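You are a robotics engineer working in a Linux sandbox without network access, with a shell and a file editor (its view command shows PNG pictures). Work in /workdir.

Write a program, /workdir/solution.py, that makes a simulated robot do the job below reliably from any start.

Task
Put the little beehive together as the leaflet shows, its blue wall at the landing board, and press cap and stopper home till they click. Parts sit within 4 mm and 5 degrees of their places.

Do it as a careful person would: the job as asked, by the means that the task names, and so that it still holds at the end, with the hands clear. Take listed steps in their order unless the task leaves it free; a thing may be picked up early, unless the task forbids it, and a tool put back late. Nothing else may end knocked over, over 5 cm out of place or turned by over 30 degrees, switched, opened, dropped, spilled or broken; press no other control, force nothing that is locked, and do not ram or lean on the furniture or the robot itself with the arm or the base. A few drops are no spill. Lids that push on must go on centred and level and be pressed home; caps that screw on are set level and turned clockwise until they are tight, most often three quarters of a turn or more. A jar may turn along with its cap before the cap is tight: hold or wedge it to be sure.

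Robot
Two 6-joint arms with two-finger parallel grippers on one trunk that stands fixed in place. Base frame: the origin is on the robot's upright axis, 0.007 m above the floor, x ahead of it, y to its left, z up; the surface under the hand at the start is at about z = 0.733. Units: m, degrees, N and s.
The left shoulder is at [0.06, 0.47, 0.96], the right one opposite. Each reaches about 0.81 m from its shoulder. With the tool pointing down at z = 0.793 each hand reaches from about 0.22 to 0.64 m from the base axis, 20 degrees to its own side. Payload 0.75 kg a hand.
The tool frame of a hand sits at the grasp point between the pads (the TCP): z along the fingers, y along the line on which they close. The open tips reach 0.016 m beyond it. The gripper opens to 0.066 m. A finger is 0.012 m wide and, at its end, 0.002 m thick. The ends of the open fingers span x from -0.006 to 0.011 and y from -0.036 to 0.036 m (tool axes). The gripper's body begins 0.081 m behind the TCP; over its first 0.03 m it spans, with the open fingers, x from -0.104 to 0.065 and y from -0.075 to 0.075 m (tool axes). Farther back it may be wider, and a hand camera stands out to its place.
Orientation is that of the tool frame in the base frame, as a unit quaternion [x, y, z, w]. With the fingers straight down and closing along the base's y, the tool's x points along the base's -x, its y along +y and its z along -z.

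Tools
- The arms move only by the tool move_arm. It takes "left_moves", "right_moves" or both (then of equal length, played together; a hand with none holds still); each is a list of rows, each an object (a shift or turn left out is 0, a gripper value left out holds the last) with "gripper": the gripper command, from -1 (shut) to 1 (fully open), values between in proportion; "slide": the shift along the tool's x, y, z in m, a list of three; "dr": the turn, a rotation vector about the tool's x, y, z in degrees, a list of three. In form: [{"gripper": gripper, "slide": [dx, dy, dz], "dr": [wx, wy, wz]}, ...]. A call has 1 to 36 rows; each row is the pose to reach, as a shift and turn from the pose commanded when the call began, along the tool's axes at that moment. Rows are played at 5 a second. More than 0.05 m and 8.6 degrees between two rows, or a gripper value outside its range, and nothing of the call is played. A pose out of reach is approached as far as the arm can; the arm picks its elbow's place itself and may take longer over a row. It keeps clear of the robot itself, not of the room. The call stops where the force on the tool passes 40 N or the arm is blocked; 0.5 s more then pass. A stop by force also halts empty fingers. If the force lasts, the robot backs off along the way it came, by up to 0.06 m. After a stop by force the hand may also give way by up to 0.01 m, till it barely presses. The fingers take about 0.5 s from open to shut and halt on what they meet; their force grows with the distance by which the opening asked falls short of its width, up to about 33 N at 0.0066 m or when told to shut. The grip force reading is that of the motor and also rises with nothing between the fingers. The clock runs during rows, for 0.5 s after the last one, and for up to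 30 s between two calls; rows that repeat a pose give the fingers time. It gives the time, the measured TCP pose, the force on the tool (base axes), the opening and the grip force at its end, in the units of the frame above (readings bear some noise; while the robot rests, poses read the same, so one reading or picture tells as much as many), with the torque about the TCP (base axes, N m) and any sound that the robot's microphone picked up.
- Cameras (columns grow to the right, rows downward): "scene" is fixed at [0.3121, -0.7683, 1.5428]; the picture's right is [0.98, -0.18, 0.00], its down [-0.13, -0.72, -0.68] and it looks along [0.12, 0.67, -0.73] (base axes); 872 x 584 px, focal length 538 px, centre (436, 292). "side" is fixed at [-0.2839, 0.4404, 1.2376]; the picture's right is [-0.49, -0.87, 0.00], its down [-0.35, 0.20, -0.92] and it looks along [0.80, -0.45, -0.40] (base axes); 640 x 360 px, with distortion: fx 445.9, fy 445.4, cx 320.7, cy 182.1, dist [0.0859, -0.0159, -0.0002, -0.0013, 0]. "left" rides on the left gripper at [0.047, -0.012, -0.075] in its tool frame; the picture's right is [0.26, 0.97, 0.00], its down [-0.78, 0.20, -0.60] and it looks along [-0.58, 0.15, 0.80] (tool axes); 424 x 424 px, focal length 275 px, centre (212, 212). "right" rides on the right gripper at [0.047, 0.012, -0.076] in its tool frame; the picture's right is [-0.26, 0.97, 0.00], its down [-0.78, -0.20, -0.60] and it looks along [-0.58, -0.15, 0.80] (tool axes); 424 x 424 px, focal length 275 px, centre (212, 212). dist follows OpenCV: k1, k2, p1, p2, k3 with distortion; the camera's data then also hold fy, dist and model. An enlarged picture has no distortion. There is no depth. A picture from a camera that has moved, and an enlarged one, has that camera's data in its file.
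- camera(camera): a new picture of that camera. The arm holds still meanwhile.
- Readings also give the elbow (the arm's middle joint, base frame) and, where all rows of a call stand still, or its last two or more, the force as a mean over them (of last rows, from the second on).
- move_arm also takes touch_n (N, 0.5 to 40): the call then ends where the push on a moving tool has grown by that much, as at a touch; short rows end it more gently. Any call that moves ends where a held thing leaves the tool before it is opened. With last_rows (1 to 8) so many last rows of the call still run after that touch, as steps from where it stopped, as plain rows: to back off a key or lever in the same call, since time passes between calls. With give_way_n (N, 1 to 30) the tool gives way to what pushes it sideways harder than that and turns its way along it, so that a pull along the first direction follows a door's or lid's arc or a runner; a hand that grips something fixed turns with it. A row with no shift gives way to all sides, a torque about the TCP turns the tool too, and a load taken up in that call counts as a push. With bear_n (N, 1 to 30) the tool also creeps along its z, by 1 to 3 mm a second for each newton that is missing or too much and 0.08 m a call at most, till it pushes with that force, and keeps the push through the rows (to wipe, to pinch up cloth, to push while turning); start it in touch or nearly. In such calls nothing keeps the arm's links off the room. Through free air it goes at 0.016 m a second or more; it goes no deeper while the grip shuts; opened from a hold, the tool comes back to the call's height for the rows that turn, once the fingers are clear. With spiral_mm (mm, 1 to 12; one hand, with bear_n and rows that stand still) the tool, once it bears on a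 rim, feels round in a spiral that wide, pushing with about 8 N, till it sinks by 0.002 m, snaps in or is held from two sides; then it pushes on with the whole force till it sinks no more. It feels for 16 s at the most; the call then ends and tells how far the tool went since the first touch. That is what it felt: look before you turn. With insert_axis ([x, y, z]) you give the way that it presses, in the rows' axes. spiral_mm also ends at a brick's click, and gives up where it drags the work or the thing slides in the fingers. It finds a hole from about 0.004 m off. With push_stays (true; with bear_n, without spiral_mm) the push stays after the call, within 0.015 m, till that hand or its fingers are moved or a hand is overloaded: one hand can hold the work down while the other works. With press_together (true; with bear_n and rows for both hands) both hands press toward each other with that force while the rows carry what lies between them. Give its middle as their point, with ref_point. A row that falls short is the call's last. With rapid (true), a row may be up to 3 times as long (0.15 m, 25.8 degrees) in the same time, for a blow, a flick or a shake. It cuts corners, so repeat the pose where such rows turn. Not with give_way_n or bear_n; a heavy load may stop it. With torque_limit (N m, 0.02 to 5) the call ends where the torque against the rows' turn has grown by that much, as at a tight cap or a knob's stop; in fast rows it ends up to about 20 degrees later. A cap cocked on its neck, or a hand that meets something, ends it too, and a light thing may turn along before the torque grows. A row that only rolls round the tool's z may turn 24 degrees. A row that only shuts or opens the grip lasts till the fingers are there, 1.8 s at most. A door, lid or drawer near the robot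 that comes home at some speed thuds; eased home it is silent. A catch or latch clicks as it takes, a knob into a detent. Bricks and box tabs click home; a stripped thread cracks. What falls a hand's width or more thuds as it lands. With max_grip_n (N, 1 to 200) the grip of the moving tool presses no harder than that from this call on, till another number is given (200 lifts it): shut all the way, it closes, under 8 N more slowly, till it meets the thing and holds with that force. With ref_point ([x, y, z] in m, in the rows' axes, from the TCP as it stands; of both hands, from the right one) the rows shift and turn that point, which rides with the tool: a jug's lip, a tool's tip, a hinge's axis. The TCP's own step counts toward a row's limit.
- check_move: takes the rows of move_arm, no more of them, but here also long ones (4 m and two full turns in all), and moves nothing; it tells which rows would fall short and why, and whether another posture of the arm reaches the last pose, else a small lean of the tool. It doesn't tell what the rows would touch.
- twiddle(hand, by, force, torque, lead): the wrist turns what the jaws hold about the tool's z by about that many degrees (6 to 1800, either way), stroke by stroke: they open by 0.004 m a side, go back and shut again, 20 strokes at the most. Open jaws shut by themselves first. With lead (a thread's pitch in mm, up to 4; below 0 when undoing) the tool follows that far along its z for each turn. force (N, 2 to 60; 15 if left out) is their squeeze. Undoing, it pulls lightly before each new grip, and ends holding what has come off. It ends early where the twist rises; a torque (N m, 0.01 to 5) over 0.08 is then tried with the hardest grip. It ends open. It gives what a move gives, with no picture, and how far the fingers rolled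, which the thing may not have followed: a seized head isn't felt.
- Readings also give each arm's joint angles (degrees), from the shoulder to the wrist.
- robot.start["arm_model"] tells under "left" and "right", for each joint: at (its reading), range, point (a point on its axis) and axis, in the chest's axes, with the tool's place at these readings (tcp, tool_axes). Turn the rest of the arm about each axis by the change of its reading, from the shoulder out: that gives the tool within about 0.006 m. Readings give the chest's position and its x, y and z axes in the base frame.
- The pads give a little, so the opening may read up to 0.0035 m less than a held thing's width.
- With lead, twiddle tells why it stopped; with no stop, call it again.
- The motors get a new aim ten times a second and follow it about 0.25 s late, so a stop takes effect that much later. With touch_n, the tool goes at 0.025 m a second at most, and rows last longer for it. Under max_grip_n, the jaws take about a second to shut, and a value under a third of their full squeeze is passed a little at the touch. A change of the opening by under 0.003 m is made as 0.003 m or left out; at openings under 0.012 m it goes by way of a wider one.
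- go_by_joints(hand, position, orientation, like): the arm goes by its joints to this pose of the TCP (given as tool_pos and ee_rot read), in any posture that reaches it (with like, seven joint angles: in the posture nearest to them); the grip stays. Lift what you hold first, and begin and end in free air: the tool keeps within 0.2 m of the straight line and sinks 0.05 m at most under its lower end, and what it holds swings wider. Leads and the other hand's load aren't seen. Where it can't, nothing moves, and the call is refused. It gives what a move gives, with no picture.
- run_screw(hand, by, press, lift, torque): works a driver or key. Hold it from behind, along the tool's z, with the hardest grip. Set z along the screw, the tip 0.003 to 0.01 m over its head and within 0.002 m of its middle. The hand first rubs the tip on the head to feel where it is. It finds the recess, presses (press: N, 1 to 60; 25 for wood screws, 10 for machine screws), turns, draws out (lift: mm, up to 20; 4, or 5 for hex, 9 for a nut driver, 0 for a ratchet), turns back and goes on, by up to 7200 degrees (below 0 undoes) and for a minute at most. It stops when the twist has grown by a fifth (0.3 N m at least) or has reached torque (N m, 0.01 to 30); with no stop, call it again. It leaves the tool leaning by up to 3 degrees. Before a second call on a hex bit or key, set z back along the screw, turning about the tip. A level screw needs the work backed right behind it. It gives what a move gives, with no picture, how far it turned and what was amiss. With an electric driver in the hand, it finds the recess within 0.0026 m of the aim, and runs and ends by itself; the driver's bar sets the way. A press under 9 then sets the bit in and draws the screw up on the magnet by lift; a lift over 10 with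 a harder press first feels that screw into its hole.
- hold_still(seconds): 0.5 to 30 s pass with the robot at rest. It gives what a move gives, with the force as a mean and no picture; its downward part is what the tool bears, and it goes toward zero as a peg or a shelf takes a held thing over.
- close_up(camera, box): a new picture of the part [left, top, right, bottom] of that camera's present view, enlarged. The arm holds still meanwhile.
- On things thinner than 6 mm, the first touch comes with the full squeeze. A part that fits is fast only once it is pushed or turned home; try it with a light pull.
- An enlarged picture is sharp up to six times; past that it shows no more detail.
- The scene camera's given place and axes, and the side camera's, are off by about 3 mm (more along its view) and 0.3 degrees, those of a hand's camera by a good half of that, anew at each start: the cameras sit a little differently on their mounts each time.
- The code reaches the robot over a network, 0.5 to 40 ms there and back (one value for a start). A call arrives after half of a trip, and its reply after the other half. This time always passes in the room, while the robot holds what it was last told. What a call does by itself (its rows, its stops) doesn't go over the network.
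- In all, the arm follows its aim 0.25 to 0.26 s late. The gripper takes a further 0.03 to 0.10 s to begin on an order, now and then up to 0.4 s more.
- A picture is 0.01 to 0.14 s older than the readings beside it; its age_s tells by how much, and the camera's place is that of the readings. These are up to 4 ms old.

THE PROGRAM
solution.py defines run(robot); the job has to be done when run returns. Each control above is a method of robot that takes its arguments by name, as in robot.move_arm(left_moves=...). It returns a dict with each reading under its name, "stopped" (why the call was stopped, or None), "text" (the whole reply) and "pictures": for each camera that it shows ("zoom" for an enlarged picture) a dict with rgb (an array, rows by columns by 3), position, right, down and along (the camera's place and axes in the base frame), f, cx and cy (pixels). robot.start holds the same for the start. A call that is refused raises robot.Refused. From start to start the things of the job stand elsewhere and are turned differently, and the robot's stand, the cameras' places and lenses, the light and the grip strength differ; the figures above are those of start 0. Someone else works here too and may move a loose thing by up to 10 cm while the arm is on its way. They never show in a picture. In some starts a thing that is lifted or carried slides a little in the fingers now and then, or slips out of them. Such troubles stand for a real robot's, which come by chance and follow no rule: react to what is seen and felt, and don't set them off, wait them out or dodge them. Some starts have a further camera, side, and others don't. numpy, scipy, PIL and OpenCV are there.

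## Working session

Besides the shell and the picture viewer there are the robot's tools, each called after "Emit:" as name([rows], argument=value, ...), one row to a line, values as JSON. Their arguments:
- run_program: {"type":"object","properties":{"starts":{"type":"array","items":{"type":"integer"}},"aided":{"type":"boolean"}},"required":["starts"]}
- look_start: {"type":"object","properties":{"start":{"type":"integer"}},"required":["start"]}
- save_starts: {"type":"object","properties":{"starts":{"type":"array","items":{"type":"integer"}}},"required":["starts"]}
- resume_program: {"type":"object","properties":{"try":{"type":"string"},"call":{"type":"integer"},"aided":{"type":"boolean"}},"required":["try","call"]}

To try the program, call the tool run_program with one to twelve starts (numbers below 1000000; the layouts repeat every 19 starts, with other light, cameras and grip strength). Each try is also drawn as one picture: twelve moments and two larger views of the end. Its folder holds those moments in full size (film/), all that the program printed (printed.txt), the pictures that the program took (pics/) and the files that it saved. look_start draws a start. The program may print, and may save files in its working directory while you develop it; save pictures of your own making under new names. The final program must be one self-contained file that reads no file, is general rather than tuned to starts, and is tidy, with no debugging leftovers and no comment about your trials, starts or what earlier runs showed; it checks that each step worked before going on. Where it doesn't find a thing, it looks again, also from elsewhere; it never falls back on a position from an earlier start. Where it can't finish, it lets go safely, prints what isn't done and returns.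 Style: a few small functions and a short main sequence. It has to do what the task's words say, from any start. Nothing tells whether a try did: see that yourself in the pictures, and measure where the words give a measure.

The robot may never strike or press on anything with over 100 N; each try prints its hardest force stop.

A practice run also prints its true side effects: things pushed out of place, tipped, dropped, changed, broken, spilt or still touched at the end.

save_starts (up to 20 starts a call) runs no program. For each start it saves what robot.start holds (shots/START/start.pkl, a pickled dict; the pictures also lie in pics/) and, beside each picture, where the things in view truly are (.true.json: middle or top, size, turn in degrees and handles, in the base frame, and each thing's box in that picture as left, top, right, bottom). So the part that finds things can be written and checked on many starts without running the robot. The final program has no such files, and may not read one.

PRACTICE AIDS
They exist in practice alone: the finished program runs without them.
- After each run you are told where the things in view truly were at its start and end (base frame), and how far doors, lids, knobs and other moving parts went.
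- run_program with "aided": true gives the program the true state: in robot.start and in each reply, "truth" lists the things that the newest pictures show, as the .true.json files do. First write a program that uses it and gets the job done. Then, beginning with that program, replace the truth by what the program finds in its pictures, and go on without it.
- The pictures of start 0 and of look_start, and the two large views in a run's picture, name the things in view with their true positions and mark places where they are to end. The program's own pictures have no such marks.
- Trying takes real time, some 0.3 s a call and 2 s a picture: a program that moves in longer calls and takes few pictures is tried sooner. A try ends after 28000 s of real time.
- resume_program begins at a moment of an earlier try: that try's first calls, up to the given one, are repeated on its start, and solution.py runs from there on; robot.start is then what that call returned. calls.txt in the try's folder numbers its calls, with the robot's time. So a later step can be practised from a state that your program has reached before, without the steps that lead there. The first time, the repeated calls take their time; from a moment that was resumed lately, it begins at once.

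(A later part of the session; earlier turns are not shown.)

```bash
cd /workdir && cat src/a_geometry.py src/b_parts.py src/d_kinematics.py
```

```text
"""Assembles the little beehive with two arms.

Every part is known as a few convex solids. Their edges are fitted to the pictures, which tells
where the parts and the hands truly are; grasps and ways are planned on the same solids.
"""
import copy
import functools
import itertools
import operator

import cv2
import numpy as np
from scipy.spatial import ConvexHull
from scipy.spatial.transform import Rotation

MM = 0.001
DEG = np.pi / 180
UP = np.array([0.0, 0.0, 1.0])
first, inv = operator.itemgetter(0), np.linalg.inv


class Trouble(Exception):
    """A step did not work out."""


# ---------------------------------------------------------------- poses

def pose(position=(0, 0, 0), rotation=None):
    T = np.eye(4)
    T[:3, 3] = position
    if rotation is not None:
        T[:3, :3] = rotation
    return T


def shift(x=0.0, y=0.0, z=0.0):
    """A translation given in millimetres."""
    return pose(np.array([x, y, z], float) * MM)


def turn(axis, degrees):
    i, j = {"x": (1, 2), "y": (2, 0), "z": (0, 1)}[axis]
    T = np.eye(4)
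    T[i, i] = T[j, j] = np.cos(degrees * DEG)
    T[j, i] = np.sin(degrees * DEG)
    T[i, j] = -T[j, i]
    return T


def apply(T, points):
    return np.asarray(points) @ T[:3, :3].T + T[:3, 3]


def rotvec(R):
    return Rotation.from_matrix(R).as_rotvec()


def motion(twist, pivot):
    """The rigid motion that turns about the pivot by twist[3:] and shifts by twist[:3]."""
    R = cv2.Rodrigues(np.asarray(twist[3:], float))[0]
    return pose(pivot + twist[:3] - R @ pivot, R)


def offset(A, B):
    """Shift and rotation vector, in base axes, that lead from pose A to pose B."""
    return np.r_[B[:3, 3] - A[:3, 3], rotvec(B[:3, :3] @ A[:3, :3].T)]


def nudged(T, twist):
    return motion(np.asarray(twist, float), T[:3, 3]) @ T


def apart(A, B):
    """Distance in millimetres and angle in degrees between two poses."""
    d = offset(A, B)
    return np.linalg.norm(d[:3]) / MM, np.linalg.norm(d[3:]) / DEG


def line(A, B, mm, degrees):
    """Poses on the straight way from A to B, no farther apart than given."""
    n = int(max(np.divide(apart(A, B), (mm, degrees)))) + 1
    return [nudged(A, offset(A, B) * k / n) for k in range(1, n + 1)]


def unit(v):
    return v / (np.linalg.norm(v, axis=-1, keepdims=True) + 1e-12)


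def heading(T):
    return np.arctan2(T[1, 0], T[0, 0]) / DEG


def grid(x, y, z):
    return list(itertools.product(*map(np.atleast_1d, (x, y, z))))


def around(points, reach):
    """The corners of a box that holds the points with so many millimetres to spare."""
    points = np.atleast_2d(points)
    return np.array(grid(*zip(points.min(0) - reach * MM, points.max(0) + reach * MM)))


# ---------------------------------------------------------------- solids

class Solid:
    """A convex solid of one colour, from corners in millimetres."""

    def __init__(self, corners, paint):
        hull = ConvexHull(np.unique(np.round(np.array(corners, float), 9), axis=0) * MM)
        self.corners, self.paint = hull.points[hull.vertices], paint
        self.planes = hull.equations[np.unique(hull.equations.round(5) + 0.0, axis=0, return_index=True)[1]]

    def edge_points(self, step=1.5 * MM):
        """Rows of point, tangent, the two face normals and the length of edge it stands for."""
        on = np.abs(self.corners @ self.planes[:, :3].T + self.planes[:, 3]) < 1e-6
        rows = []
        for i, j in zip(*np.nonzero(np.triu(on.astype(int) @ on.T, 1) == 2)):
            a, b = self.corners[i], self.corners[j]
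            length = np.linalg.norm(b - a)
            n = max(1, int(length / step))
            rest = np.r_[unit(b - a), self.planes[on[i] & on[j], :3].ravel(), length / n]
            rows.append(np.c_[a + np.outer((np.arange(n) + 0.5) / n, b - a), np.tile(rest, (n, 1))])
        return np.vstack(rows)


def box(x, y, z, paint, bevel=0.0):
    """A box; a single number is a half width, and the bevel takes off its top edges."""
    x, y, z = [(-v, v) if np.isscalar(v) else sorted(v) for v in (x, y, z)]
    b = np.broadcast_to(bevel, 4)
    top = itertools.product((x[0] + b[0], x[1] - b[1]), (y[0] + b[2], y[1] - b[3]), z[1:])
    return Solid([*itertools.product(x, y, (z[0], z[1] - b.max())), *top], paint)


def plate(x, y, height, paint, bevel):
    """An upright plate with bevels round its top and its foot."""
    return Solid(grid((-x, x), (-y, y), (bevel, height - bevel)) + grid((bevel - x, x - bevel), (bevel - y, y - bevel), (0, height)), paint)


def disc(radius, z, paint, x=0.0, bevel=0.0, taper=0.0):
    """A cylinder; the bevel takes off its upper edge and the taper its lower one."""
    rings = [(radius - taper, z[0]), (radius, z[0] + taper), (radius, z[1] - bevel), (radius - bevel, z[1])]
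    return Solid([(x + r * np.cos(a), r * np.sin(a), h) for r, h in rings
                  for a in np.arange(24) * 15 * DEG], paint)


class Shape:
    """A rigid set of solids."""

    def __init__(self, solids):
        self.solids = solids
        self.corners = np.vstack([s.corners for s in solids])
        self.low, self.high = self.corners.min(0), self.corners.max(0)
        self.middle, self.radius = (self.low + self.high) / 2, np.linalg.norm(self.high - self.low) / 2
        self.edges = np.vstack([s.edge_points() for s in solids])
        self.rank = np.arange(len(self.edges)) * 0.618034 % 1
        self.blocks = [((s.corners.max(0) + s.corners.min(0)) / 2, np.ptp(s.corners, axis=0) / 2) for s in solids]
        self.centre = np.average([middle for middle, _ in self.blocks], 0, [half.prod() for _, half in self.blocks])
        points = np.vstack([self.corners, self.edges[:, :3]])
        points = points[np.argsort(-np.linalg.norm((points - self.middle) / (self.high - self.low), axis=1))]
        points = points[np.unique(np.floor((points - self.middle) / (14 * MM)), axis=0, return_index=True)[1]]
        self.balls = np.c_[points, np.zeros(len(points))]


class Body:
    """A shape at a pose in the base frame; its base is the body or the arm that bears it."""

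    def __init__(self, name, shape, T, base=None):
        self.name, self.shape, self.T, self.base = name, shape, T, base
        self.home, self.misses = None, []  # where it was before it was first handled, and the grasps that have failed on it

    @property
    def middle(self):
        return apply(self.T, self.shape.middle)

    @property
    def corners(self):
        return apply(self.T, self.shape.corners)


def move(group, T):
    """Gives the first body this pose, and takes the others along."""
    M = T @ inv(group[0].T)
    for body in group:
        body.T = M @ body.T
# ---------------------------------------------------------------- the parts (millimetres)

COLOURS = {  # brightness against the mat, log(red / green), log(blue / green), and their spreads
    "mat": (0.0, -0.10, -0.27, 0.5, 0.06, 0.08), "oak": (-0.1, 0.35, -0.50, 0.4, 0.08, 0.17),
    "pine": (0.3, 0.23, -0.40, 0.4, 0.07, 0.13), "blue": (-0.1, -0.22, 0.05, 0.4, 0.14, 0.11),
    "white": (0.4, 0.07, -0.13, 0.4, 0.07, 0.10), "brown": (-0.6, 0.31, -0.30, 0.35, 0.11, 0.12),
    "yellow": (0.0, 0.23, -1.15, 0.6, 0.14, 0.42), "green": (-0.1, -0.42, -0.42, 0.4, 0.18, 0.16),
    "red": (-0.3, 0.95, -0.18, 0.5, 0.40, 0.15), "pink": (0.1, 0.58, 0.11, 0.5, 0.20, 0.10),
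    "zinc": (0.3, 0.03, -0.04, 0.45, 0.08, 0.12), "black": (-1.0, 0.09, -0.13, 0.5, 0.10, 0.19),
    "mesh": (-0.1, 0.08, -0.12, 0.8, 0.08, 0.10), "hole": (-0.9, 0.05, -0.35, 0.6, 0.16, 0.25),
    "bore": (-0.6, 0.62, 0.10, 0.5, 0.20, 0.10), "robot": (-0.7, 0.07, -0.10, 0.5, 0.08, 0.10),
}
PAINTS, HUES = list(COLOURS), np.float32(list(COLOURS.values()))
SIGNS = list(itertools.product((-1, 1), (-1, 1)))


def floor_shape():
    solids = [box(115, 77, (16, 30), "oak"), box(50, (-104, -77), (22, 30), "oak")]
    solids += [box((80 * s, 110 * s), 77, (0, 16), "oak") for s in (-1, 1)]
    post = (((92.9, 115), (54.9, 77)), ((87, 115), (68.2, 77)), ((106.2, 115), (49, 77)), ((87, 95.8), (49, 57.8)))
    solids += [box(np.multiply(x, sx), np.multiply(y, sy), (30, 135), "oak", 1.5) for sx, sy in SIGNS for x, y in post]
    return Shape(solids)


def long_wall_shape(paint, rail_top):
    """The notched ledge is on the +y side, the rails for a slide on the -y side."""
    solids = [box(92.5, 5, (0, 105), paint), box(86, (5, 13), (78.3, 86.8), "pine")]
    solids += [box((max(x - 7.5, -86), min(x + 7.5, 86)), (5, 13), (86.8, 93.6), "pine", 2)
               for x in 35 * (np.arange(6) - 2.5)]
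    for s in (-1, 1):
        solids += [box((22.4 * s, 28.4 * s), (-13, -5), (20, rail_top), "zinc"),
                   box((17 * s, 28.4 * s), (-13, -9), (20, rail_top), "zinc")]
    return Shape(solids)


def frame_shape():
    bars = [box(7.9, (40 * s, 46 * s), (0, 76.4), "pine") for s in (-1, 1)]
    return Shape([box(9.5, 56.5, (76.4, 85), "pine"), box(7.9, 46, (0, 6), "pine"), box(1.5, 40, (6, 76.4), "yellow"), *bars])


def feeder_shape():
    solids = [box(12, 46, (0, 3), "black")]
    for s in (-1, 1):
        solids += [box((9.5 * s, 12 * s), 46, (0, 85), "black"), box(12, (43 * s, 46 * s), (0, 85), "black"),
                   box(9.4, (46 * s, 56.5 * s), (76.4, 85), "black")]
    return Shape(solids)


def wall_rack_shape():
    """Only the nearest pocket is hollow, for a finger to go in."""
    wood = ((105.2, (-82.4, 65)), (105.2, (-103.4, -94)), ((55.3, 105.2), (-94, -82.4)), ((-105.2, -55.3), (-94, -82.4)))
    pockets = ((55.3, (-52.1, -40.5)), (93.3, 5.8), (29.2, (-13.8, 0)), (93.3, (44.3, 55.9)), (29.2, (36.3, 50)))
    return Shape([*(box(x, y, (0, 20), "brown") for x, y in wood), *(box(x, y, (19, 20.02), "hole") for x, y in pockets)])


def slide_shape(paint, *openings):
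    return Shape([box(22, (-3, 0), (0, 80), paint), box(7.5, (-17.6, -3), (64, 79.7), paint),
                  *(box(x, (-3.02, 0.02), z, look) for x, z, look in openings)])


SHAPES = {
    "floor": floor_shape(),
    "blue wall": long_wall_shape("blue", 48),
    "white wall": long_wall_shape("white", 55),
    "end wall": Shape([plate(54.5, 5, 105, "pine", 1.5)]),
    "yellow slide": slide_shape("yellow", *((12, (z, z + 4), "hole") for z in (4, 10, 16))),
    "green slide": slide_shape("green", (15, (11, 47), "mesh")),
    "feeder": feeder_shape(),
    "slab": Shape([plate(7.6, 39, 76, "white", 2)]),
    "frame": frame_shape(),
    "crown board": Shape([box(95, 48, (0, 4.7), "pine"), box(86, 57, (0, 4.7), "pine"),
                          box((13.2, 26.6), 25.7, (4.7, 22.7), "brown", 1),
                          disc(7, (4, 4.72), "mat", -17.5), disc(9.1, (4, 4.72), "mat", 70)]),
    "cage": Shape([disc(6.4, (0, 51.5), "yellow", taper=1.3), disc(13.1, (51.5, 62.3), "yellow"), disc(5.9, (62.3, 70), "yellow")]),
    "stopper": Shape([disc(8.8, (0, 4.7), "red", taper=1.1), disc(12.5, (4.7, 17.2), "red", bevel=1)]),
    "cap": Shape([disc(10.6, (0, 14), "pink", bevel=1), disc(6.6, (-0.02, 1), "bore")]),
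    "roof": Shape([box(126, 88, (44.5, 47.5), "zinc"), box(123.3, 85.4, (0, 44.5), "blue"),
                   box(39.5, 7.6, (47.5, 67.3), "brown", 1)]),
    "wall rack": wall_rack_shape(),
    "holder": Shape([box(100, 24.5, (0, 25.5), "brown"), box((62.5, 77.5), 7.5, (20, 25.52), "hole"),
                     *(box((x - 23, x + 23), 2.3, (20, 25.52), "hole") for x in (-68, 2))]),
    "frame rack": Shape([box((-244.3, 18), 58, (0, 20), "brown")]),
}
STANDS = ("floor", "wall rack", "frame rack", "holder")
HIVE = Shape([box(115, 82, (0, 135), "oak")])
STOCK = {
    "wall rack": [("white wall", shift(0, 50.1, 6)), ("blue wall", shift(0, 0, 6)),
                  ("end wall", shift(0, -46.3, 6)), ("end wall", shift(0, -88.2, 6))],
    "frame rack": [("slab", shift(0, 0, 6)), *(("frame", shift(-93.1 - 44.1 * k, 0, 6)) for k in range(4))],
}
SLOTS = {  # where else parts may be stowed
    "frame rack": [("feeder", shift(-46, 0, 6))],
    "holder": [*(("cage", shift(x, 0, 6)) for x in (-70, 70)),
               *((name, shift(x, 0, 6) @ turn("z", yaw) @ shift(y=1.5))
                 for name in ("yellow slide", "green slide") for x in (-68, 0, 68) for yaw in (0, 180))],
}
LONG_WALL_PINCHES = [("y", 10, grid((-70, -35, 0, 35, 70), 0, 95) + grid((-78, 78), 0, (20, 60)))]
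SLIDE_PINCHES = [("x", 15, grid(0, (-9, -12.5), 72)), ("x", 44, grid(0, -5.5, (45, 68)) + grid(0, -2.5, 74) + grid(0, -1.5, (12, 40))),
                 ("y", 3, grid((-15, 15), -1.5, (27, 54))), ("z", 15.7, grid(0, -9, 72))]
PINCHES = {  # the axis along which the fingers close, the width between them and the points between their tips
    "floor": [(axis, 28, grid((-101, 101), (-63, 63), 118)) for axis in "xy"],
    "wall rack": [("y", 9.4, grid((-40, 0, 40), -98.7, 11))],
    "blue wall": LONG_WALL_PINCHES, "white wall": LONG_WALL_PINCHES,
    "end wall": [("y", 10, grid((-40, -20, 0, 20, 40), 0, 90) + grid((-42, 42), 0, (24, 55)))],
    "yellow slide": SLIDE_PINCHES, "green slide": SLIDE_PINCHES,
    "feeder": [("x", 24, grid(0, (-34, -17, 0, 17, 34), 78) + grid(0, (-34, 34), (14, 45)))],
    "slab": [("x", 15.2, grid(0, (-27, -13, 0, 13, 27), 67.5) + grid(0, (-27, 27), (12, 38)))],
    "frame": [("x", 19, grid(0, (-40, -20, 0, 20, 40), 77)), ("x", 15.8, grid(0, (-39, 39), (12, 45)))],
    "crown board": [("x", 13.4, grid(19.9, (-15, 0, 15), 12)), ("z", 4.7, grid((-60, -10), (-44, 44), 2.35))],
    "cage": [("round", 26.2, grid(0, 0, 57)), ("round", 12.8, grid(0, 0, 25))],
    "stopper": [("round", 25, grid(0, 0, 11))],
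    "cap": [("round", 21.2, grid(0, 0, 7))],
    "roof": [("y", 15.2, grid((-28, -14, 0, 14, 28), 0, 55))],
}
LEDGE_PINCHES = [("z", 8.5, grid((-35, 0, 35), 8, 82.5)), ("x", 56.8, grid(0, -8, 40))]
SHALLOW_PINCHES = {  # for parts that lie flat
    "blue wall": LEDGE_PINCHES, "white wall": LEDGE_PINCHES,
    "feeder": [("z", 8.6, grid((-2, 2), (-53, 53), 80.7)), ("y", 3, grid(0, (-44.5, 44.5), 80))],
    "frame": [("z", 8.6, grid((-4.5, 4.5), (-28, 0, 28), 80.7)), ("y", 6, grid((-4, 4), (-43, 43), (20, 50)))],
}
HEFT = {"floor": 0, "blue wall": 1.2, "white wall": 1.2, "end wall": 0.7, "feeder": 0.7, "slab": 1.0, "frame": 0.5,
        "crown board": 0.7, "roof": 3.0}  # newtons; the other parts weigh next to nothing
# ---------------------------------------------------------------- kinematics

UPPER_ARM, FOREARM, HAND_LENGTH, CRANK = 0.3059, 0.3, 0.1998, 11.31 * DEG
LIMITS = np.array([[-175, -104, 11.31, -175, -105, -175], [175, 70, 178, 175, 126, 175]]) * DEG
STIFFNESS = np.array([150, 265, 230, 45, 50, 15])  # N m per radian


def about(axis, angles):
    """A stack of rotations about one axis."""
    i, j = {"y": (2, 0), "z": (0, 1)}[axis]
    R = np.broadcast_to(np.eye(3), np.shape(angles) + (3, 3)).copy()
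    R[..., i, i] = R[..., j, j] = np.cos(angles)
    R[..., j, i] = np.sin(angles)
    R[..., i, j] = -R[..., j, i]
    return R


def forward(shoulder, q):
    """Tool poses, elbows and wrists for a stack of joint angles."""
    q = np.moveaxis(np.asarray(q), -1, 0)
    waist = about("z", q[0])
    elbow = shoulder + UPPER_ARM * (waist @ about("y", q[1] + CRANK))[..., 2]
    forearm = waist @ about("y", q[1] + q[2])
    wrist = elbow + FOREARM * forearm[..., 2]
    T = np.broadcast_to(np.eye(4), q.shape[1:] + (4, 4)).copy()
    T[..., :3, :3] = forearm @ about("z", q[3]) @ about("y", q[4]) @ about("z", q[5])
    T[..., :3, 3] = wrist + HAND_LENGTH * T[..., :3, 2]
    return T, elbow, wrist


def backward(shoulder, T):
    """Joint angles, elbow up, for a stack of tool poses; an elbow at its limit means out of reach."""
    w = T[..., :3, 3] - HAND_LENGTH * T[..., :3, 2] - shoulder
    span = (w * w).sum(-1)
    bend = np.arccos(np.clip((span - UPPER_ARM ** 2 - FOREARM ** 2) / (2 * UPPER_ARM * FOREARM), -1, 1))
    q0 = np.arctan2(w[..., 1], w[..., 0])
    q1 = (np.arctan2(np.hypot(w[..., 0], w[..., 1]), w[..., 2]) - CRANK
          - np.arctan2(FOREARM * np.sin(bend), UPPER_ARM + FOREARM * np.cos(bend)))
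    R = np.swapaxes(about("z", q0) @ about("y", q1 + bend + CRANK), -1, -2) @ T[..., :3, :3]
    return np.stack([q0, q1, bend + CRANK, np.arctan2(R[..., 1, 2], R[..., 0, 2]),
                     np.arccos(np.clip(R[..., 2, 2], -1, 1)), np.arctan2(R[..., 2, 1], -R[..., 2, 0])], -1)


def jacobian(shoulder, q):
    T = forward(shoulder, np.vstack([q, q + 1e-5 * np.eye(6)]))[0]
    return np.array([offset(T[0], moved) for moved in T[1:]]).T / 1e-5


def strain(q):
    """How awkward postures are; infinite for those that the arm cannot or should not take."""
    d = q / DEG
    allowed = (((q > LIMITS[0] + 3 * DEG) & (q < LIMITS[1] - 3 * DEG)).all(-1) & (d[..., 2] > 29)
               & (d[..., 2] < 162) & (d[..., 4] > 15) & (np.abs(d[..., 3]) < 135) & (np.abs(d[..., 0]) < 110))
    cost = ((np.maximum(55 - d[..., 2], 0) / 20) ** 2 + (np.maximum(35 - d[..., 4], 0) / 15) ** 2
            + (np.maximum(d[..., 1] - 60, 0) / 6) ** 2 + (np.maximum(d[..., 4] - 112, 0) / 8) ** 2
            + (np.maximum(np.abs(d[..., 5]) - 155, 0) / 12) ** 2 + (d[..., 3] / 200) ** 2 + (d[..., 5] / 400) ** 2)
    return np.where(allowed, cost, np.inf)


# ---------------------------------------------------------------- the robot's own shape (millimetres)

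def finger_tip(sign, half_gap, paint):
    sections = ((16.5, (-1.9, 8.0), (0, 1.3)), (-27.5, (-17.6, 16.8), (4.3, 21.1)))
    return Solid([(x, sign * (half_gap + y), z) for z, xs, ys in sections for x in xs for y in ys], paint)


def finger_root(sign, half_gap):
    sections = ((-27, (-18, 17), (4, 21.5)), (-45, (-24, 28), (5, 25)), (-72, (-20, 22), (5, 25)))
    return Solid([(x, sign * (half_gap + y), z) for z, xs, ys in sections for x in xs for y in ys], "robot")


OPEN_FINGERS = Shape([part for s in (-1, 1) for part in (finger_tip(s, 33, "black"), finger_root(s, 33))])
FINGERS = {s: Shape([finger_tip(s, 0, "robot"), finger_root(s, 0)]) for s in (-1, 1)}
PALM = Shape([box(18, 76, (-100, -73), "robot"), box((-38, 22), 40, (-225, -100), "robot"),
              box((18, 65), 22, (-95, -70), "robot"), box((-114, -38), 25, (-135, -90), "robot")])
LINK = Shape([box(30, 30, (-30, 330), "robot")])
PINCH, LENS = np.array([3.0, 0.0, 15.0]), np.array([47.0, 0.0, -75.0])
FINGER_BALLS = np.array([(x, y, z, r) for z, r, y, xs in (
    (15, 1.5, 0.9, (-0.5, 6.5)), (10, 2, 2.4, (-2, 7)), (4, 3, 4.1, (-3.5, 2, 7.5)), (-3, 4, 6, (-5, 1.5, 8)),
    (-11, 6, 8.2, (-6, 1, 8)), (-21, 8, 11, (-8, 8)), (-33, 11, 13.5, (-10, 10)), (-47, 13, 15, (-14, 0, 16)),
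    (-64, 14, 15, (-9, 9))) for x in xs])
PALM_BALLS = np.array([(0, y, -87, 24) for y in range(-63, 64, 21)] + [
    (32, 0, -86, 22), (52, -11, -82, 18), (52, 11, -82, 18), (-10, 0, -120, 42), (-8, 0, -160, 48), (0, 0, -200, 52),
    (-55, 0, -118, 24), (-82, -8, -114, 27), (-82, 8, -114, 27), (-97, -8, -108, 26), (-97, 8, -108, 26)])


def hand_balls(gap):
    """Balls (x, y, z, radius) that cover the hand, in the tool frame, for one finger gap or for each of many."""
    finger = FINGER_BALLS + np.multiply.outer(gap, [[0, 0.5, 0, 0]])
    palm = np.broadcast_to(PALM_BALLS, np.shape(gap) + PALM_BALLS.shape)
    return np.concatenate([finger, finger * [1, -1, 1, 1], palm], -2) * MM


def placed(T, balls):
    """Balls carried to each of a stack of poses."""
    centres = balls[..., :3] @ np.swapaxes(T[..., :3, :3], -1, -2) + T[..., None, :3, 3]
    return np.concatenate([centres, np.broadcast_to(balls[..., 3:], centres.shape[:-1] + (1,))], -1)


def arm_balls(shoulder, q, hand):
    """Balls that cover the whole arm, for a stack of postures."""
    T, elbow, wrist = forward(shoulder, q)
    share = np.linspace(0, 0.85, 6)[:, None]
    links = np.concatenate([elbow[:, None] + share * (end - elbow)[:, None] for end in (wrist, shoulder)], 1)
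    return np.concatenate([placed(T, hand), np.concatenate([links, np.full_like(links[..., :1], 0.045)], -1)], 1)


def room(balls, bodies, enough=0.05):
    """For each set of balls, the least distance to the bodies."""
    flat = balls.reshape(-1, 4).T.copy()
    least = np.full(flat.shape[1], enough)
    for body in bodies:
        shape = body.shape
        local = body.T[:3, :3].T @ (flat[:3] - body.middle[:, None])
        near = np.nonzero((np.abs(local) - (shape.high - shape.middle)[:, None]).max(0) < flat[3] + enough)[0]
        local, radius, best = local.take(near, 1), flat[3, near], least[near]
        for middle, half in shape.blocks if len(near) else ():
            d = np.abs(local - (middle - shape.middle)[:, None]) - half[:, None]
            best = np.minimum(best, np.sqrt((np.maximum(d, 0) ** 2).sum(0)) + np.minimum(d.max(0), 0) - radius)
        least[near] = best
    return least.reshape(balls.shape[:-1]).min(-1)


def room_between(a, b):
    """The least distance between sets of balls."""
    p, q = a[..., :3], b[..., :3]
    square = (p * p).sum(-1)[..., :, None] + (q * q).sum(-1)[..., None, :] - 2 * p @ np.swapaxes(q, -1, -2)
    return (np.sqrt(np.abs(square)) - a[..., :, None, 3] - b[..., None, :, 3]).min((-1, -2))
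```

```bash
cd /workdir && cat src/e_arm.py src/f_bench.py src/g_ways.py
```

```text
# ---------------------------------------------------------------- one arm

class Friction:
    """A joint rests anywhere in a band about its command; this keeps track of the bands' middles and half widths."""

    HALF = np.array([0.1, 0.8, 0.3, 0.2, 0.2, 0.2]) * DEG
    DRIFT = np.array([[0.08, 0.3, 0.25, 0.15, 0.2, 0.1], [0.01, 0.12, 0.04, 0.02, 0.02, 0.02]]).T * DEG

    def __init__(self):
        self.bands = np.c_[np.zeros(6), self.HALF]
        self.covariance = np.eye(2) * np.c_[np.full(6, DEG), self.HALF / 2][:, None] ** 2

    def lag(self, sense):
        """How far the joints trail their commands, when they turn forward (1), back (-1) or are to rest (0)."""
        return self.bands[:, 0] - sense * self.bands[:, 1]

    def learn(self, sense, lag, went):
        self.covariance += np.eye(2) * self.DRIFT[:, None] ** 2 * (0.02 + np.abs(went[:5]).max() / (30 * DEG))
        stuck = sense * went < 0.06 * DEG
        miss = lag - self.lag(sense) - stuck * sense * self.HALF / 8
        for j in np.nonzero(sense)[0]:
            row = np.array([1, -sense[j]])
            gain = self.covariance[j] @ row / (row @ self.covariance[j] @ row + (0.08 * DEG) ** 2)
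            self.bands[j] += gain * miss[j]
            self.covariance[j] -= np.outer(gain, row @ self.covariance[j]) * (not stuck[j])
        self.bands[:, 1] = np.clip(self.bands[:, 1], 0, 2.5 * self.HALF)


class Arm:
    """Moves one hand to true poses, allowing for joint friction and for the errors of the readings."""

    LOCAL = np.r_[[0.6 * MM] * 3, [0.2 * DEG] * 3] ** 2
    PRIOR = np.r_[np.array([0.5, 0.8, 0.8, 1.5, 1.5, 1.2, 0.4, 0.4, 0.4, 0.4, 0.7, 0.3, 0.3, 0.3, 0.15, 0.15]) * DEG,
                  [8 * MM] * 3, [0.6 * MM] * 3] ** 2

    def __init__(self, robot, side):
        start = robot.start
        self.robot, self.side = robot, side
        self.origin = start["chest position"] + np.array(start["arm_model"][side]["point"][1]) @ start["chest axes"]
        self.errors, self.covariance = np.zeros(28), np.diag(np.r_[self.LOCAL, self.PRIOR])
        self.friction = Friction()
        self.held, self.hold = None, None  # the part in the hand, and the tool's pose in that part's frame
        self.clicked = self.thudded = False
        self.note(start)
        self.aim = self.read
        view = View(start["pictures"][side])
        fit([view], [Body("fingers", OPEN_FINGERS, self.read)], [Play([view], spread(2, 0.2))], limits=(18, 9, 4), spacing=3)
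        self.view, self.mount = view, inv(self.read) @ view.T

    @property
    def shoulder(self):
        return self.origin + self.errors[22:25]

    @property
    def lens(self):
        self.view.T = self.T @ self.mount
        return self.view

    def note(self, reply):
        self.read = pose(reply[self.side + "_tool_pos"], Rotation.from_quat(reply[self.side + "_ee_rot"]).as_matrix())
        self.q = backward(self.origin, self.read)
        self.gap = reply[self.side + "_finger_gap"] / MM
        self.force = np.array(reply[self.side + "_wrist_force"])
        self.T, self.moved = nudged(self.read, self.effects(self.q) @ self.errors), True
        if self.held:
            self.held.T = self.T @ inv(self.hold)

    def effects(self, q):
        """How each kind of error moves the tool: a local one, joint zeros and gains, base and tool."""
        T, J = forward(self.shoulder, q)[0], jacobian(self.shoulder, q)
        lean = np.vstack([np.cross(np.eye(3), T[:3, 3] - self.shoulder).T, np.eye(3)])
        tool = np.kron(np.eye(2), T[:3, :3])
        return np.hstack([np.eye(6), J, J * (q - [0, 0.5, 1.2, 0, 1.2, 0]), lean[:, :2], tool[:, 3:5],
                          np.eye(6)[:, :3], tool[:, :3]])

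    def play(self, riders):
        """The play of the hand's pose, for the views and bodies that ride on it."""
        self.covariance[:6, :6] += np.diag(self.LOCAL) / 2
        A = self.effects(self.q)
        return Play(riders, np.linalg.cholesky(A @ self.covariance @ A.T), self.T[:3, 3])

    def learn(self, play):
        """Takes in where the pictures have put that play."""
        A, before = self.effects(self.q), play.basis @ play.basis.T
        gain = self.covariance @ A.T @ inv(before)
        self.errors += gain @ (offset(self.read, nudged(self.T, play.basis @ play.amount)) - A @ self.errors)
        self.covariance -= gain @ (before - play.doubt) @ gain.T
        self.T, self.moved = nudged(self.read, A @ self.errors), False

    def joints_for(self, T):
        """The joint readings at which the hand truly has this pose."""
        q = backward(self.shoulder, T)
        for _ in range(2):
            q = backward(self.origin, nudged(T, -self.effects(q) @ self.errors))
        return q

    def send(self, aims, gap=None):
        """Plays commanded poses and sets the finger gap near their end."""
        for done in range(0, len(aims), 36):
            chunk = np.array(aims[done:done + 36])
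            rows = [{"slide": D[:3, 3].tolist(), "dr": (rotvec(D[:3, :3]) / DEG).tolist()} for D in inv(self.aim) @ chunk]
            if gap is not None and done + 36 >= len(aims):
                rows[-3:][0]["gripper"] = float(np.clip(gap / 33 - 1, -1, 1))
            reply = self.robot.move_arm(**{self.side + "_moves": rows})
            self.note(reply)
            self.aim = self.read if reply["stopped"] else chunk[-1]
            self.clicked |= "snap" in reply["text"] or "click" in reply["text"]
            self.thudded |= "thud" in reply["text"]
            if reply["stopped"]:
                raise Trouble(reply["stopped"])

    def follow(self, postures, gap=None, free=True):
        """Goes through joint postures, each joint led by the lag that its friction causes."""
        before, mark, sense, aims = self.q, self.q, np.zeros(6), [self.aim]
        for q in postures:
            moves = np.abs(q - mark) > 0.01 * DEG
            sense, mark = np.where(moves, np.sign(q - mark), sense), np.where(moves, q, mark)
            ordered = np.clip(q - self.friction.lag(sense), LIMITS[0] + DEG, LIMITS[1])
            aims += line(aims[-1], forward(self.origin, ordered)[0], 48, 8.3)
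        if apart(*aims[-2:])[0] < 2:  # the motors pass over so small a step unless the hand rolls as well
            aims.insert(-1, aims[-1] @ turn("z", -0.55 * (sense[5] or 1)))
        self.send(aims[1:], gap)
        keep = np.exp(-np.abs(self.q - before).max() / (40 * DEG))
        self.errors[:6] *= keep
        self.covariance[:6] *= keep
        self.covariance[:, :6] *= keep
        self.covariance[:6, :6] += np.diag(self.LOCAL) * (1 - keep ** 2)
        if free:
            self.friction.learn(sense, self.q - ordered, self.q - before)

    def glide(self, T, step=15, gap=None, free=True):
        """Moves in a straight line, by so many millimetres a row."""
        self.follow([self.joints_for(P) for P in line(self.T, T, step, 5)], gap, free)

    def settle(self, T, points, slack, tries=12, free=True):
        """Creeps up on a pose till these points of the tool frame lie within the slack (mm, base axes)."""
        slack, goal = np.broadcast_to(slack, 3) * MM, apply(T, points)
        for attempt in range(tries + 1):
            now = apply(self.T, points)
            miss = (goal - now) / slack
            if np.linalg.norm(miss, axis=1).max() < 1 + 0.08 * attempt or attempt == tries:
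                break
            J = jacobian(self.shoulder, self.q)
            rows = np.vstack([(J[:3] + np.cross(J[3:].T, p - self.T[:3, 3]).T) / slack[:, None] for p in now])
            rows = np.vstack([rows / np.sqrt(len(now)), J[3:] / (0.6 * DEG)])
            want = np.r_[miss.ravel() / np.sqrt(len(now)), offset(self.T, T)[3:] / (0.6 * DEG)]
            self.follow([self.q + self.fewest_joints(rows, want)], free=free)
        return np.linalg.norm(miss, axis=1).max()

    def fewest_joints(self, rows, want):
        """The joint step that best meets rows @ step = want, given that each joint that moves scatters."""
        best, scatter = (np.inf, None), (rows ** 2).sum(0) * (0.05 * DEG) ** 2
        for used in map(np.array, list(itertools.product((False, True), repeat=6))[1:]):
            A, step = rows[:, used], np.zeros(6)
            step[used] = np.linalg.solve(A.T @ A + np.eye(used.sum()) / (6 * DEG) ** 2, A.T @ want)
            cost = ((rows @ step - want) ** 2).sum() + scatter[used].sum()
            best = min(best, (cost, step), key=first)
        return best[1]

    def grip(self, gap):
        self.send([self.aim] * 2, gap)

    def bodies(self):
        """The arm as solids that hide things from the cameras."""
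        _, elbow, wrist = forward(self.shoulder, self.q)
        waist = about("z", self.q[0])
        return [*(Body("finger", FINGERS[s], self.T @ shift(y=s * self.gap / 2)) for s in (-1, 1)),
                Body("palm", PALM, self.T),
                Body("forearm", LINK, pose(elbow, waist @ about("y", self.q[1] + self.q[2]))),
                Body("upper arm", LINK, pose(self.shoulder, waist @ about("y", self.q[1] + CRANK)))]

    def balls(self, postures=None, gap=None):
        """Balls that cover the arm and its load."""
        hand = hand_balls(self.gap if gap is None else gap)
        if self.held:
            hand = np.vstack([hand, placed(inv(self.hold), self.held.shape.balls)])
        return arm_balls(self.shoulder, backward(self.shoulder, self.T[None]) if postures is None else postures, hand)
# ---------------------------------------------------------------- what stands where

TRUNK = Body("trunk", Shape([box((-220, 185), 625, (700, 835), "robot")]), np.eye(4))
TABLE = Shape([box((0, 1200), 1200, (-150, 0), "mat")])

CELL = 4 * MM
GROUND = np.moveaxis(np.mgrid[0:300, -250:250, 0:1][..., 0], 0, -1) * CELL


def cells(points):
    """The rows and columns of points on the map of the table."""
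    index = np.rint((points[..., :2] - GROUND[0, 0, :2]) / CELL).astype(np.int32)
    return tuple(np.moveaxis(np.clip(index, 0, np.array(GROUND.shape[:2], np.int32) - 1), -1, 0))


def footprint(shape, poses):
    """A map of what the shape covers at any of these poses."""
    covered = np.zeros(GROUND.shape[:2], np.uint8)
    for T in poses:
        cv2.fillConvexPoly(covered, cv2.convexHull(np.column_stack(cells(apply(T, shape.corners))[::-1])), 1)
    return covered > 0


def distances(covered):
    """A map of the distance to the covered cells in millimetres, negative within them."""
    away = lambda area: cv2.distanceTransform(np.uint8(~area), cv2.DIST_L2, 5).clip(0, 999) * CELL / MM
    return away(covered) - away(~covered)


def outline(shape, T):
    """Points of a shape's frame, as balls of no size, round what it covers of the table in this attitude."""
    points = apply(T, shape.corners)
    corners = points[cv2.convexHull(np.float32(points[:, :2]), returnPoints=False)[:, 0]]
    sides = [np.linspace(a, b, int(np.linalg.norm(b - a) / (15 * MM)) + 2)[1:] for a, b in zip(corners, np.roll(corners, 1, 0))]
    return np.float32(np.pad(apply(inv(T), np.vstack(sides)), ((0, 0), (0, 1))))


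def astray(support):
    """Whether pictures that should show a body fail to."""
    share, count = support
    return count > 30 and share < 0.09


def racked(body):
    """Whether this is a wall in its rack, where it may lean either way."""
    return isinstance(body.base, Body) and body.base.name == "wall rack"


def leaning(wall, degrees):
    """The pose of a wall that leans so far in its pocket of the rack."""
    seat = min((wall.base.T @ T for _, T in STOCK["wall rack"]), key=lambda T: apart(T, wall.T)[0])
    return seat @ shift(z=7) @ turn("x", degrees) @ shift(z=-7)


def lean_of(wall):
    return rotvec((inv(leaning(wall, 0)) @ wall.T)[:3, :3])[0] / DEG


class Bench:
    """The robot, its cameras and all that is known of the things on the table."""

    def __init__(self, robot):
        self.robot, self.side = robot, "scene"
        self.arms = [Arm(robot, "left"), Arm(robot, "right")]
        self.lens = View(robot.start["pictures"]["scene"])
        self.table = Body("table", TABLE, shift(z=742))
        self.bodies, self.lost, self.random = [], [], np.random.default_rng(0)
        self.urgency = 1  # how much it is worth to draw things nearer
        self.mat, self.rim = np.zeros(GROUND.shape[:2], bool), np.zeros((1, 2), np.int32)

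    def named(self, name):
        return [body for body in self.bodies if body.name == name]

    @property
    def floor(self):
        if not self.named("floor"):
            raise Trouble("the hive's floor is not to be seen")
        return self.named("floor")[0]

    def other(self, arm):
        return self.arms[arm is self.arms[0]]

    def resting(self, *left_out):
        return [body for body in self.bodies if body.base not in self.arms and body not in left_out]

    def loose(self):
        """The parts that lie by themselves on the table."""
        return [body for body in self.bodies if not body.base and body.name not in STANDS]

    def obstacles(self, *left_out):
        return [TRUNK, self.table, *self.resting(*left_out)]

    def group(self, base):
        return [base, *(body for body in self.bodies if body.base is base)]

    def lose(self, body):
        """Forgets where a body is, with all that it bears."""
        body.base = None
        self.lost.append(self.group(body))
        self.bodies = [other for other in self.bodies if other not in self.lost[-1]]

    def shoot(self, owner, points=None):
        """A new picture by an arm's camera or by the fixed one, enlarged to the points if any are given."""
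        lens = owner.lens
        if points is None:
            return View(self.robot.camera(camera=owner.side)["pictures"][owner.side], lens.T, self.limbs())
        pixels = np.clip(lens.project(points)[0], 0, lens.size)
        half = lens.size / 2 * np.clip(((np.ptp(pixels, axis=0) + 30) / lens.size).max(), 0.17, 0.95)
        middle = np.clip((pixels.min(0) + pixels.max(0)) / 2, half, lens.size - half)
        frame = [int(round(v)) for v in (*(middle - half), *(middle + half))]
        return View(self.robot.close_up(camera=owner.side, box=frame)["pictures"]["zoom"], lens.T, self.limbs())

    def leeway(self, body, scale=1.0):
        """The play of a body on what bears it."""
        if body.base in self.arms:
            hand = body.base.T
            return Play([body], spread((2, 0.7, 2), (3, 3, 1), hand) * scale, apply(hand, PINCH * MM))
        if body.base:
            lean = 0.7 if body.base.name == "floor" else 2
            return Play([body], spread(0.7, (lean, lean, 0.7)) * scale, body.T[:3, 3])
        if body.T[2, 2] < 0.99:
            return Play([body], spread((2, 2, 1), 2) * scale, body.middle)
        return Play(self.group(body), spread((1.2, 1.2, 0.4 / np.sqrt(scale)), (0, 0, 0.06 / body.shape.radius)) * scale)

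    def limbs(self):
        return [limb for arm in self.arms for limb in arm.bodies()]

    def glance(self, owner):
        """A wide view, its camera set right by the known things in it."""
        view = self.shoot(owner)
        if owner is not self:
            play = owner.play([view, *self.group(owner)[1:]])
            fit([view], self.resting(), [play], self.group(owner)[1:], (70, 36, 14, 6))
            owner.learn(play)
        return view

    def chart(self, view):
        """Notes where a view shows the bare mat."""
        pixels, depth = view.project(GROUND + self.table.T[:3, 3])
        bare = (view.paints(pixels)[..., 0] > 0.3) & view.shows(pixels) & (depth > 0.1)
        self.mat |= cv2.medianBlur(np.uint8(bare), 7) > 0
        patches = cv2.findContours(np.uint8(self.mat), cv2.RETR_EXTERNAL, cv2.CHAIN_APPROX_SIMPLE)[0]
        self.rim = cv2.convexHull(max(patches, key=cv2.contourArea, default=self.rim))

    def mat_room(self):
        """A map of the distance to where the table ends, or to where something stands that is no part of the job."""
        reach = cv2.getStructuringElement(cv2.MORPH_ELLIPSE, (35, 35))
        return distances(cv2.morphologyEx(np.uint8(self.mat), cv2.MORPH_CLOSE, reach) == 0)

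    def on_table(self, point):
        return cv2.pointPolygonTest(self.rim, np.float32(cells(point)[::-1]), True) * CELL > -35 * MM

    def cameras_on(self, points):
        """The cameras that have a free sight of some of these points."""
        points = np.vstack([points, (points + points.mean(0)) / 2, points.mean(0)])
        for owner in (*self.arms, self):
            pixels, depth = owner.lens.project(points)
            if (owner.lens.shows(pixels) & (depth < trace(owner.lens, pixels, self.limbs())[0])).mean() > 0.15:
                yield owner

    def refit(self, views, part, guesses, scale, seats=()):
        """Fits a body from each of several guessed poses, and snugly in each seat; keeps the best fit and gives its play."""
        shown = [part, *(body for body in self.group(part)[1:] if not racked(body))]
        hidden, found = [body for body in self.bodies if body not in shown], []
        for T, leeway, favour in [*((T, scale, 1) for T in guesses), *((T, 0.7, 1.08) for T in seats)]:
            move(self.group(part), T)
            play = self.leeway(part, leeway)
            share, count = fit(views, shown, [play], hidden, (int(40 * leeway), int(min(20 * leeway + 10, 30)), 12))[part]
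            found.append((favour * share * count / (count + 20), part.T, play))
        _, T, play = max(found, key=first)
        move(self.group(part), T)
        return play

    def look(self, part, points=None, scale=1.0, guesses=(), seats=()):
        """Sets hands and bodies right by new pictures, enlarged on the part or the points; gives their support."""
        points = part.corners if points is None else points
        hidden = lambda shown: [body for body in self.bodies if body not in shown]
        views, plays, still = [], {}, self.resting()
        for owner in self.cameras_on(points):
            new = [self.shoot(owner, points)]
            if owner is self:
                plays[owner] = Play(new, spread(2, 0.15), points.mean(0))
            else:
                new = [self.shoot(owner)] + new if owner.moved else new
                plays[owner] = owner.play(new + self.group(owner)[1:])
            fit(new[:1], still, [plays[owner]], hidden(still), (16, 6))
            views += new
        if not views:
            return {body: (0.0, 0) for body in self.bodies}
        grounds = [self.leeway(body) for body in still if not body.base and body is not part]
        firm = [body for body in still if not racked(body)]
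        fit(views, firm, grounds, hidden(firm), (8,), 9)
        own = self.refit(views, part, guesses or [part.T], scale, seats)
        support = fit(views, self.bodies, [own, *plays.values(), *grounds], limits=(8,))
        for wall in filter(racked, still):
            if support[wall][0] < 0.28 and support[wall][1] > 60:
                self.refit(views, wall, [wall.T, *(leaning(wall, degrees) for degrees in (-8, 0, 8))], 1)
        support = fit(views, self.bodies, [own, *plays.values(), *grounds], limits=(5,))
        for arm in self.arms:
            if arm in plays:
                arm.learn(plays[arm])
            if arm.held:
                arm.hold = inv(arm.held.T) @ arm.T
        return support
# ---------------------------------------------------------------- ways through free air

def joint_way(arm, start, end):
    """Postures from one to another, a row apart, easing in and out."""
    T = forward(arm.shoulder, np.linspace(start, end, 7))[0]
    rows = int(6 * max(max(mm / 28, degrees / 5.5) for mm, degrees in map(apart, T, T[1:]))) + 2
    share = np.cumsum(np.minimum(np.minimum(np.arange(rows), np.arange(rows)[::-1]) + 1, 3))
    return start + np.outer(share / share[-1], end - start)


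def clearance(bench, arm, postures, gap=None, left_out=()):
    """The room that an arm and its load have at each posture."""
    balls = arm.balls(postures, gap)
    return np.minimum(room(balls, bench.obstacles(*left_out)), room_between(balls, bench.other(arm).balls()))


def detours(random):
    """Ways to leave a tool pose: up or back at first, then at random."""
    for up, back in ((0, 0), (50, 0), (0, 60), (120, 0), (80, 80), (-60, 0)):
        yield 0, lambda T: shift(z=up) @ T @ shift(z=-back)
    for _ in range(250):
        twist = spread(45, 14) @ random.normal(size=6) * random.uniform(0.2, 1.5)
        yield random.random(), lambda T: shift(z=25) @ nudged(T, twist) @ shift(z=-15)


def free_way(arm, start, end, clear, random):
    """Postures that link two others by clear stretches, grown from both ends."""
    outs, ins = [[start]], [[end]]
    for share, leave in detours(random):
        for ways, opposite in ((outs, ins), (ins, outs)):
            way = ways[int(share * len(ways))]
            q = backward(arm.shoulder, leave(forward(arm.shoulder, way[-1])[0]))
            if not np.allclose(q, way[-1]):
                if not (np.isfinite(strain(q)) and clear(way[-1], q)):
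                    continue
                ways.append(way := [*way, q])
            for rest in sorted(opposite, key=lambda other: np.abs(other[-1] - q).sum())[:4]:
                if clear(q, rest[-1]):
                    whole = way + rest[::-1] if ways is outs else rest + way[::-1]
                    for k in range(len(whole) - 2, 0, -1):
                        if clear(whole[k - 1], whole[k + 1]):
                            del whole[k]
                    return whole[1:]
    raise Trouble(f"the {arm.side} arm has no free way")


def travel(bench, arm, T, gap=None):
    """Takes a hand to a pose by a way that keeps clear of everything."""
    start, end = backward(arm.shoulder, np.array([arm.T, T]))
    at_ends = np.r_[clearance(bench, arm, start[None]), clearance(bench, arm, end[None])]

    def clear(a, b):
        postures = np.linspace(a, b, 2 * len(joint_way(arm, a, b)))
        gone = np.linalg.norm(forward(arm.shoulder, postures)[0][:, None, :3, 3] - [arm.T[:3, 3], T[:3, 3]], axis=2)
        return (clearance(bench, arm, postures) > np.minimum((at_ends - 3 * MM + 0.06 * gone).min(1), 22 * MM)).all()

    stations = [arm.q, *(arm.joints_for(forward(arm.shoulder, q)[0]) for q in free_way(arm, start, end, clear, bench.random))]
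    arm.follow(np.vstack([joint_way(arm, a, b) for a, b in zip(stations, stations[1:])]), gap)


def park(bench, arm):
    """Folds an arm out of the way, its camera facing the middle of the table; a load stays over the table."""
    posture = np.array([-22, 12, 72, 0, 85, 0] if arm.held else [-66 * np.sign(arm.shoulder[1]), -13, 103, 0, 72, 0]) * DEG
    if np.abs(arm.q - posture).max() > 10 * DEG:
        travel(bench, arm, forward(arm.shoulder, posture)[0])
```

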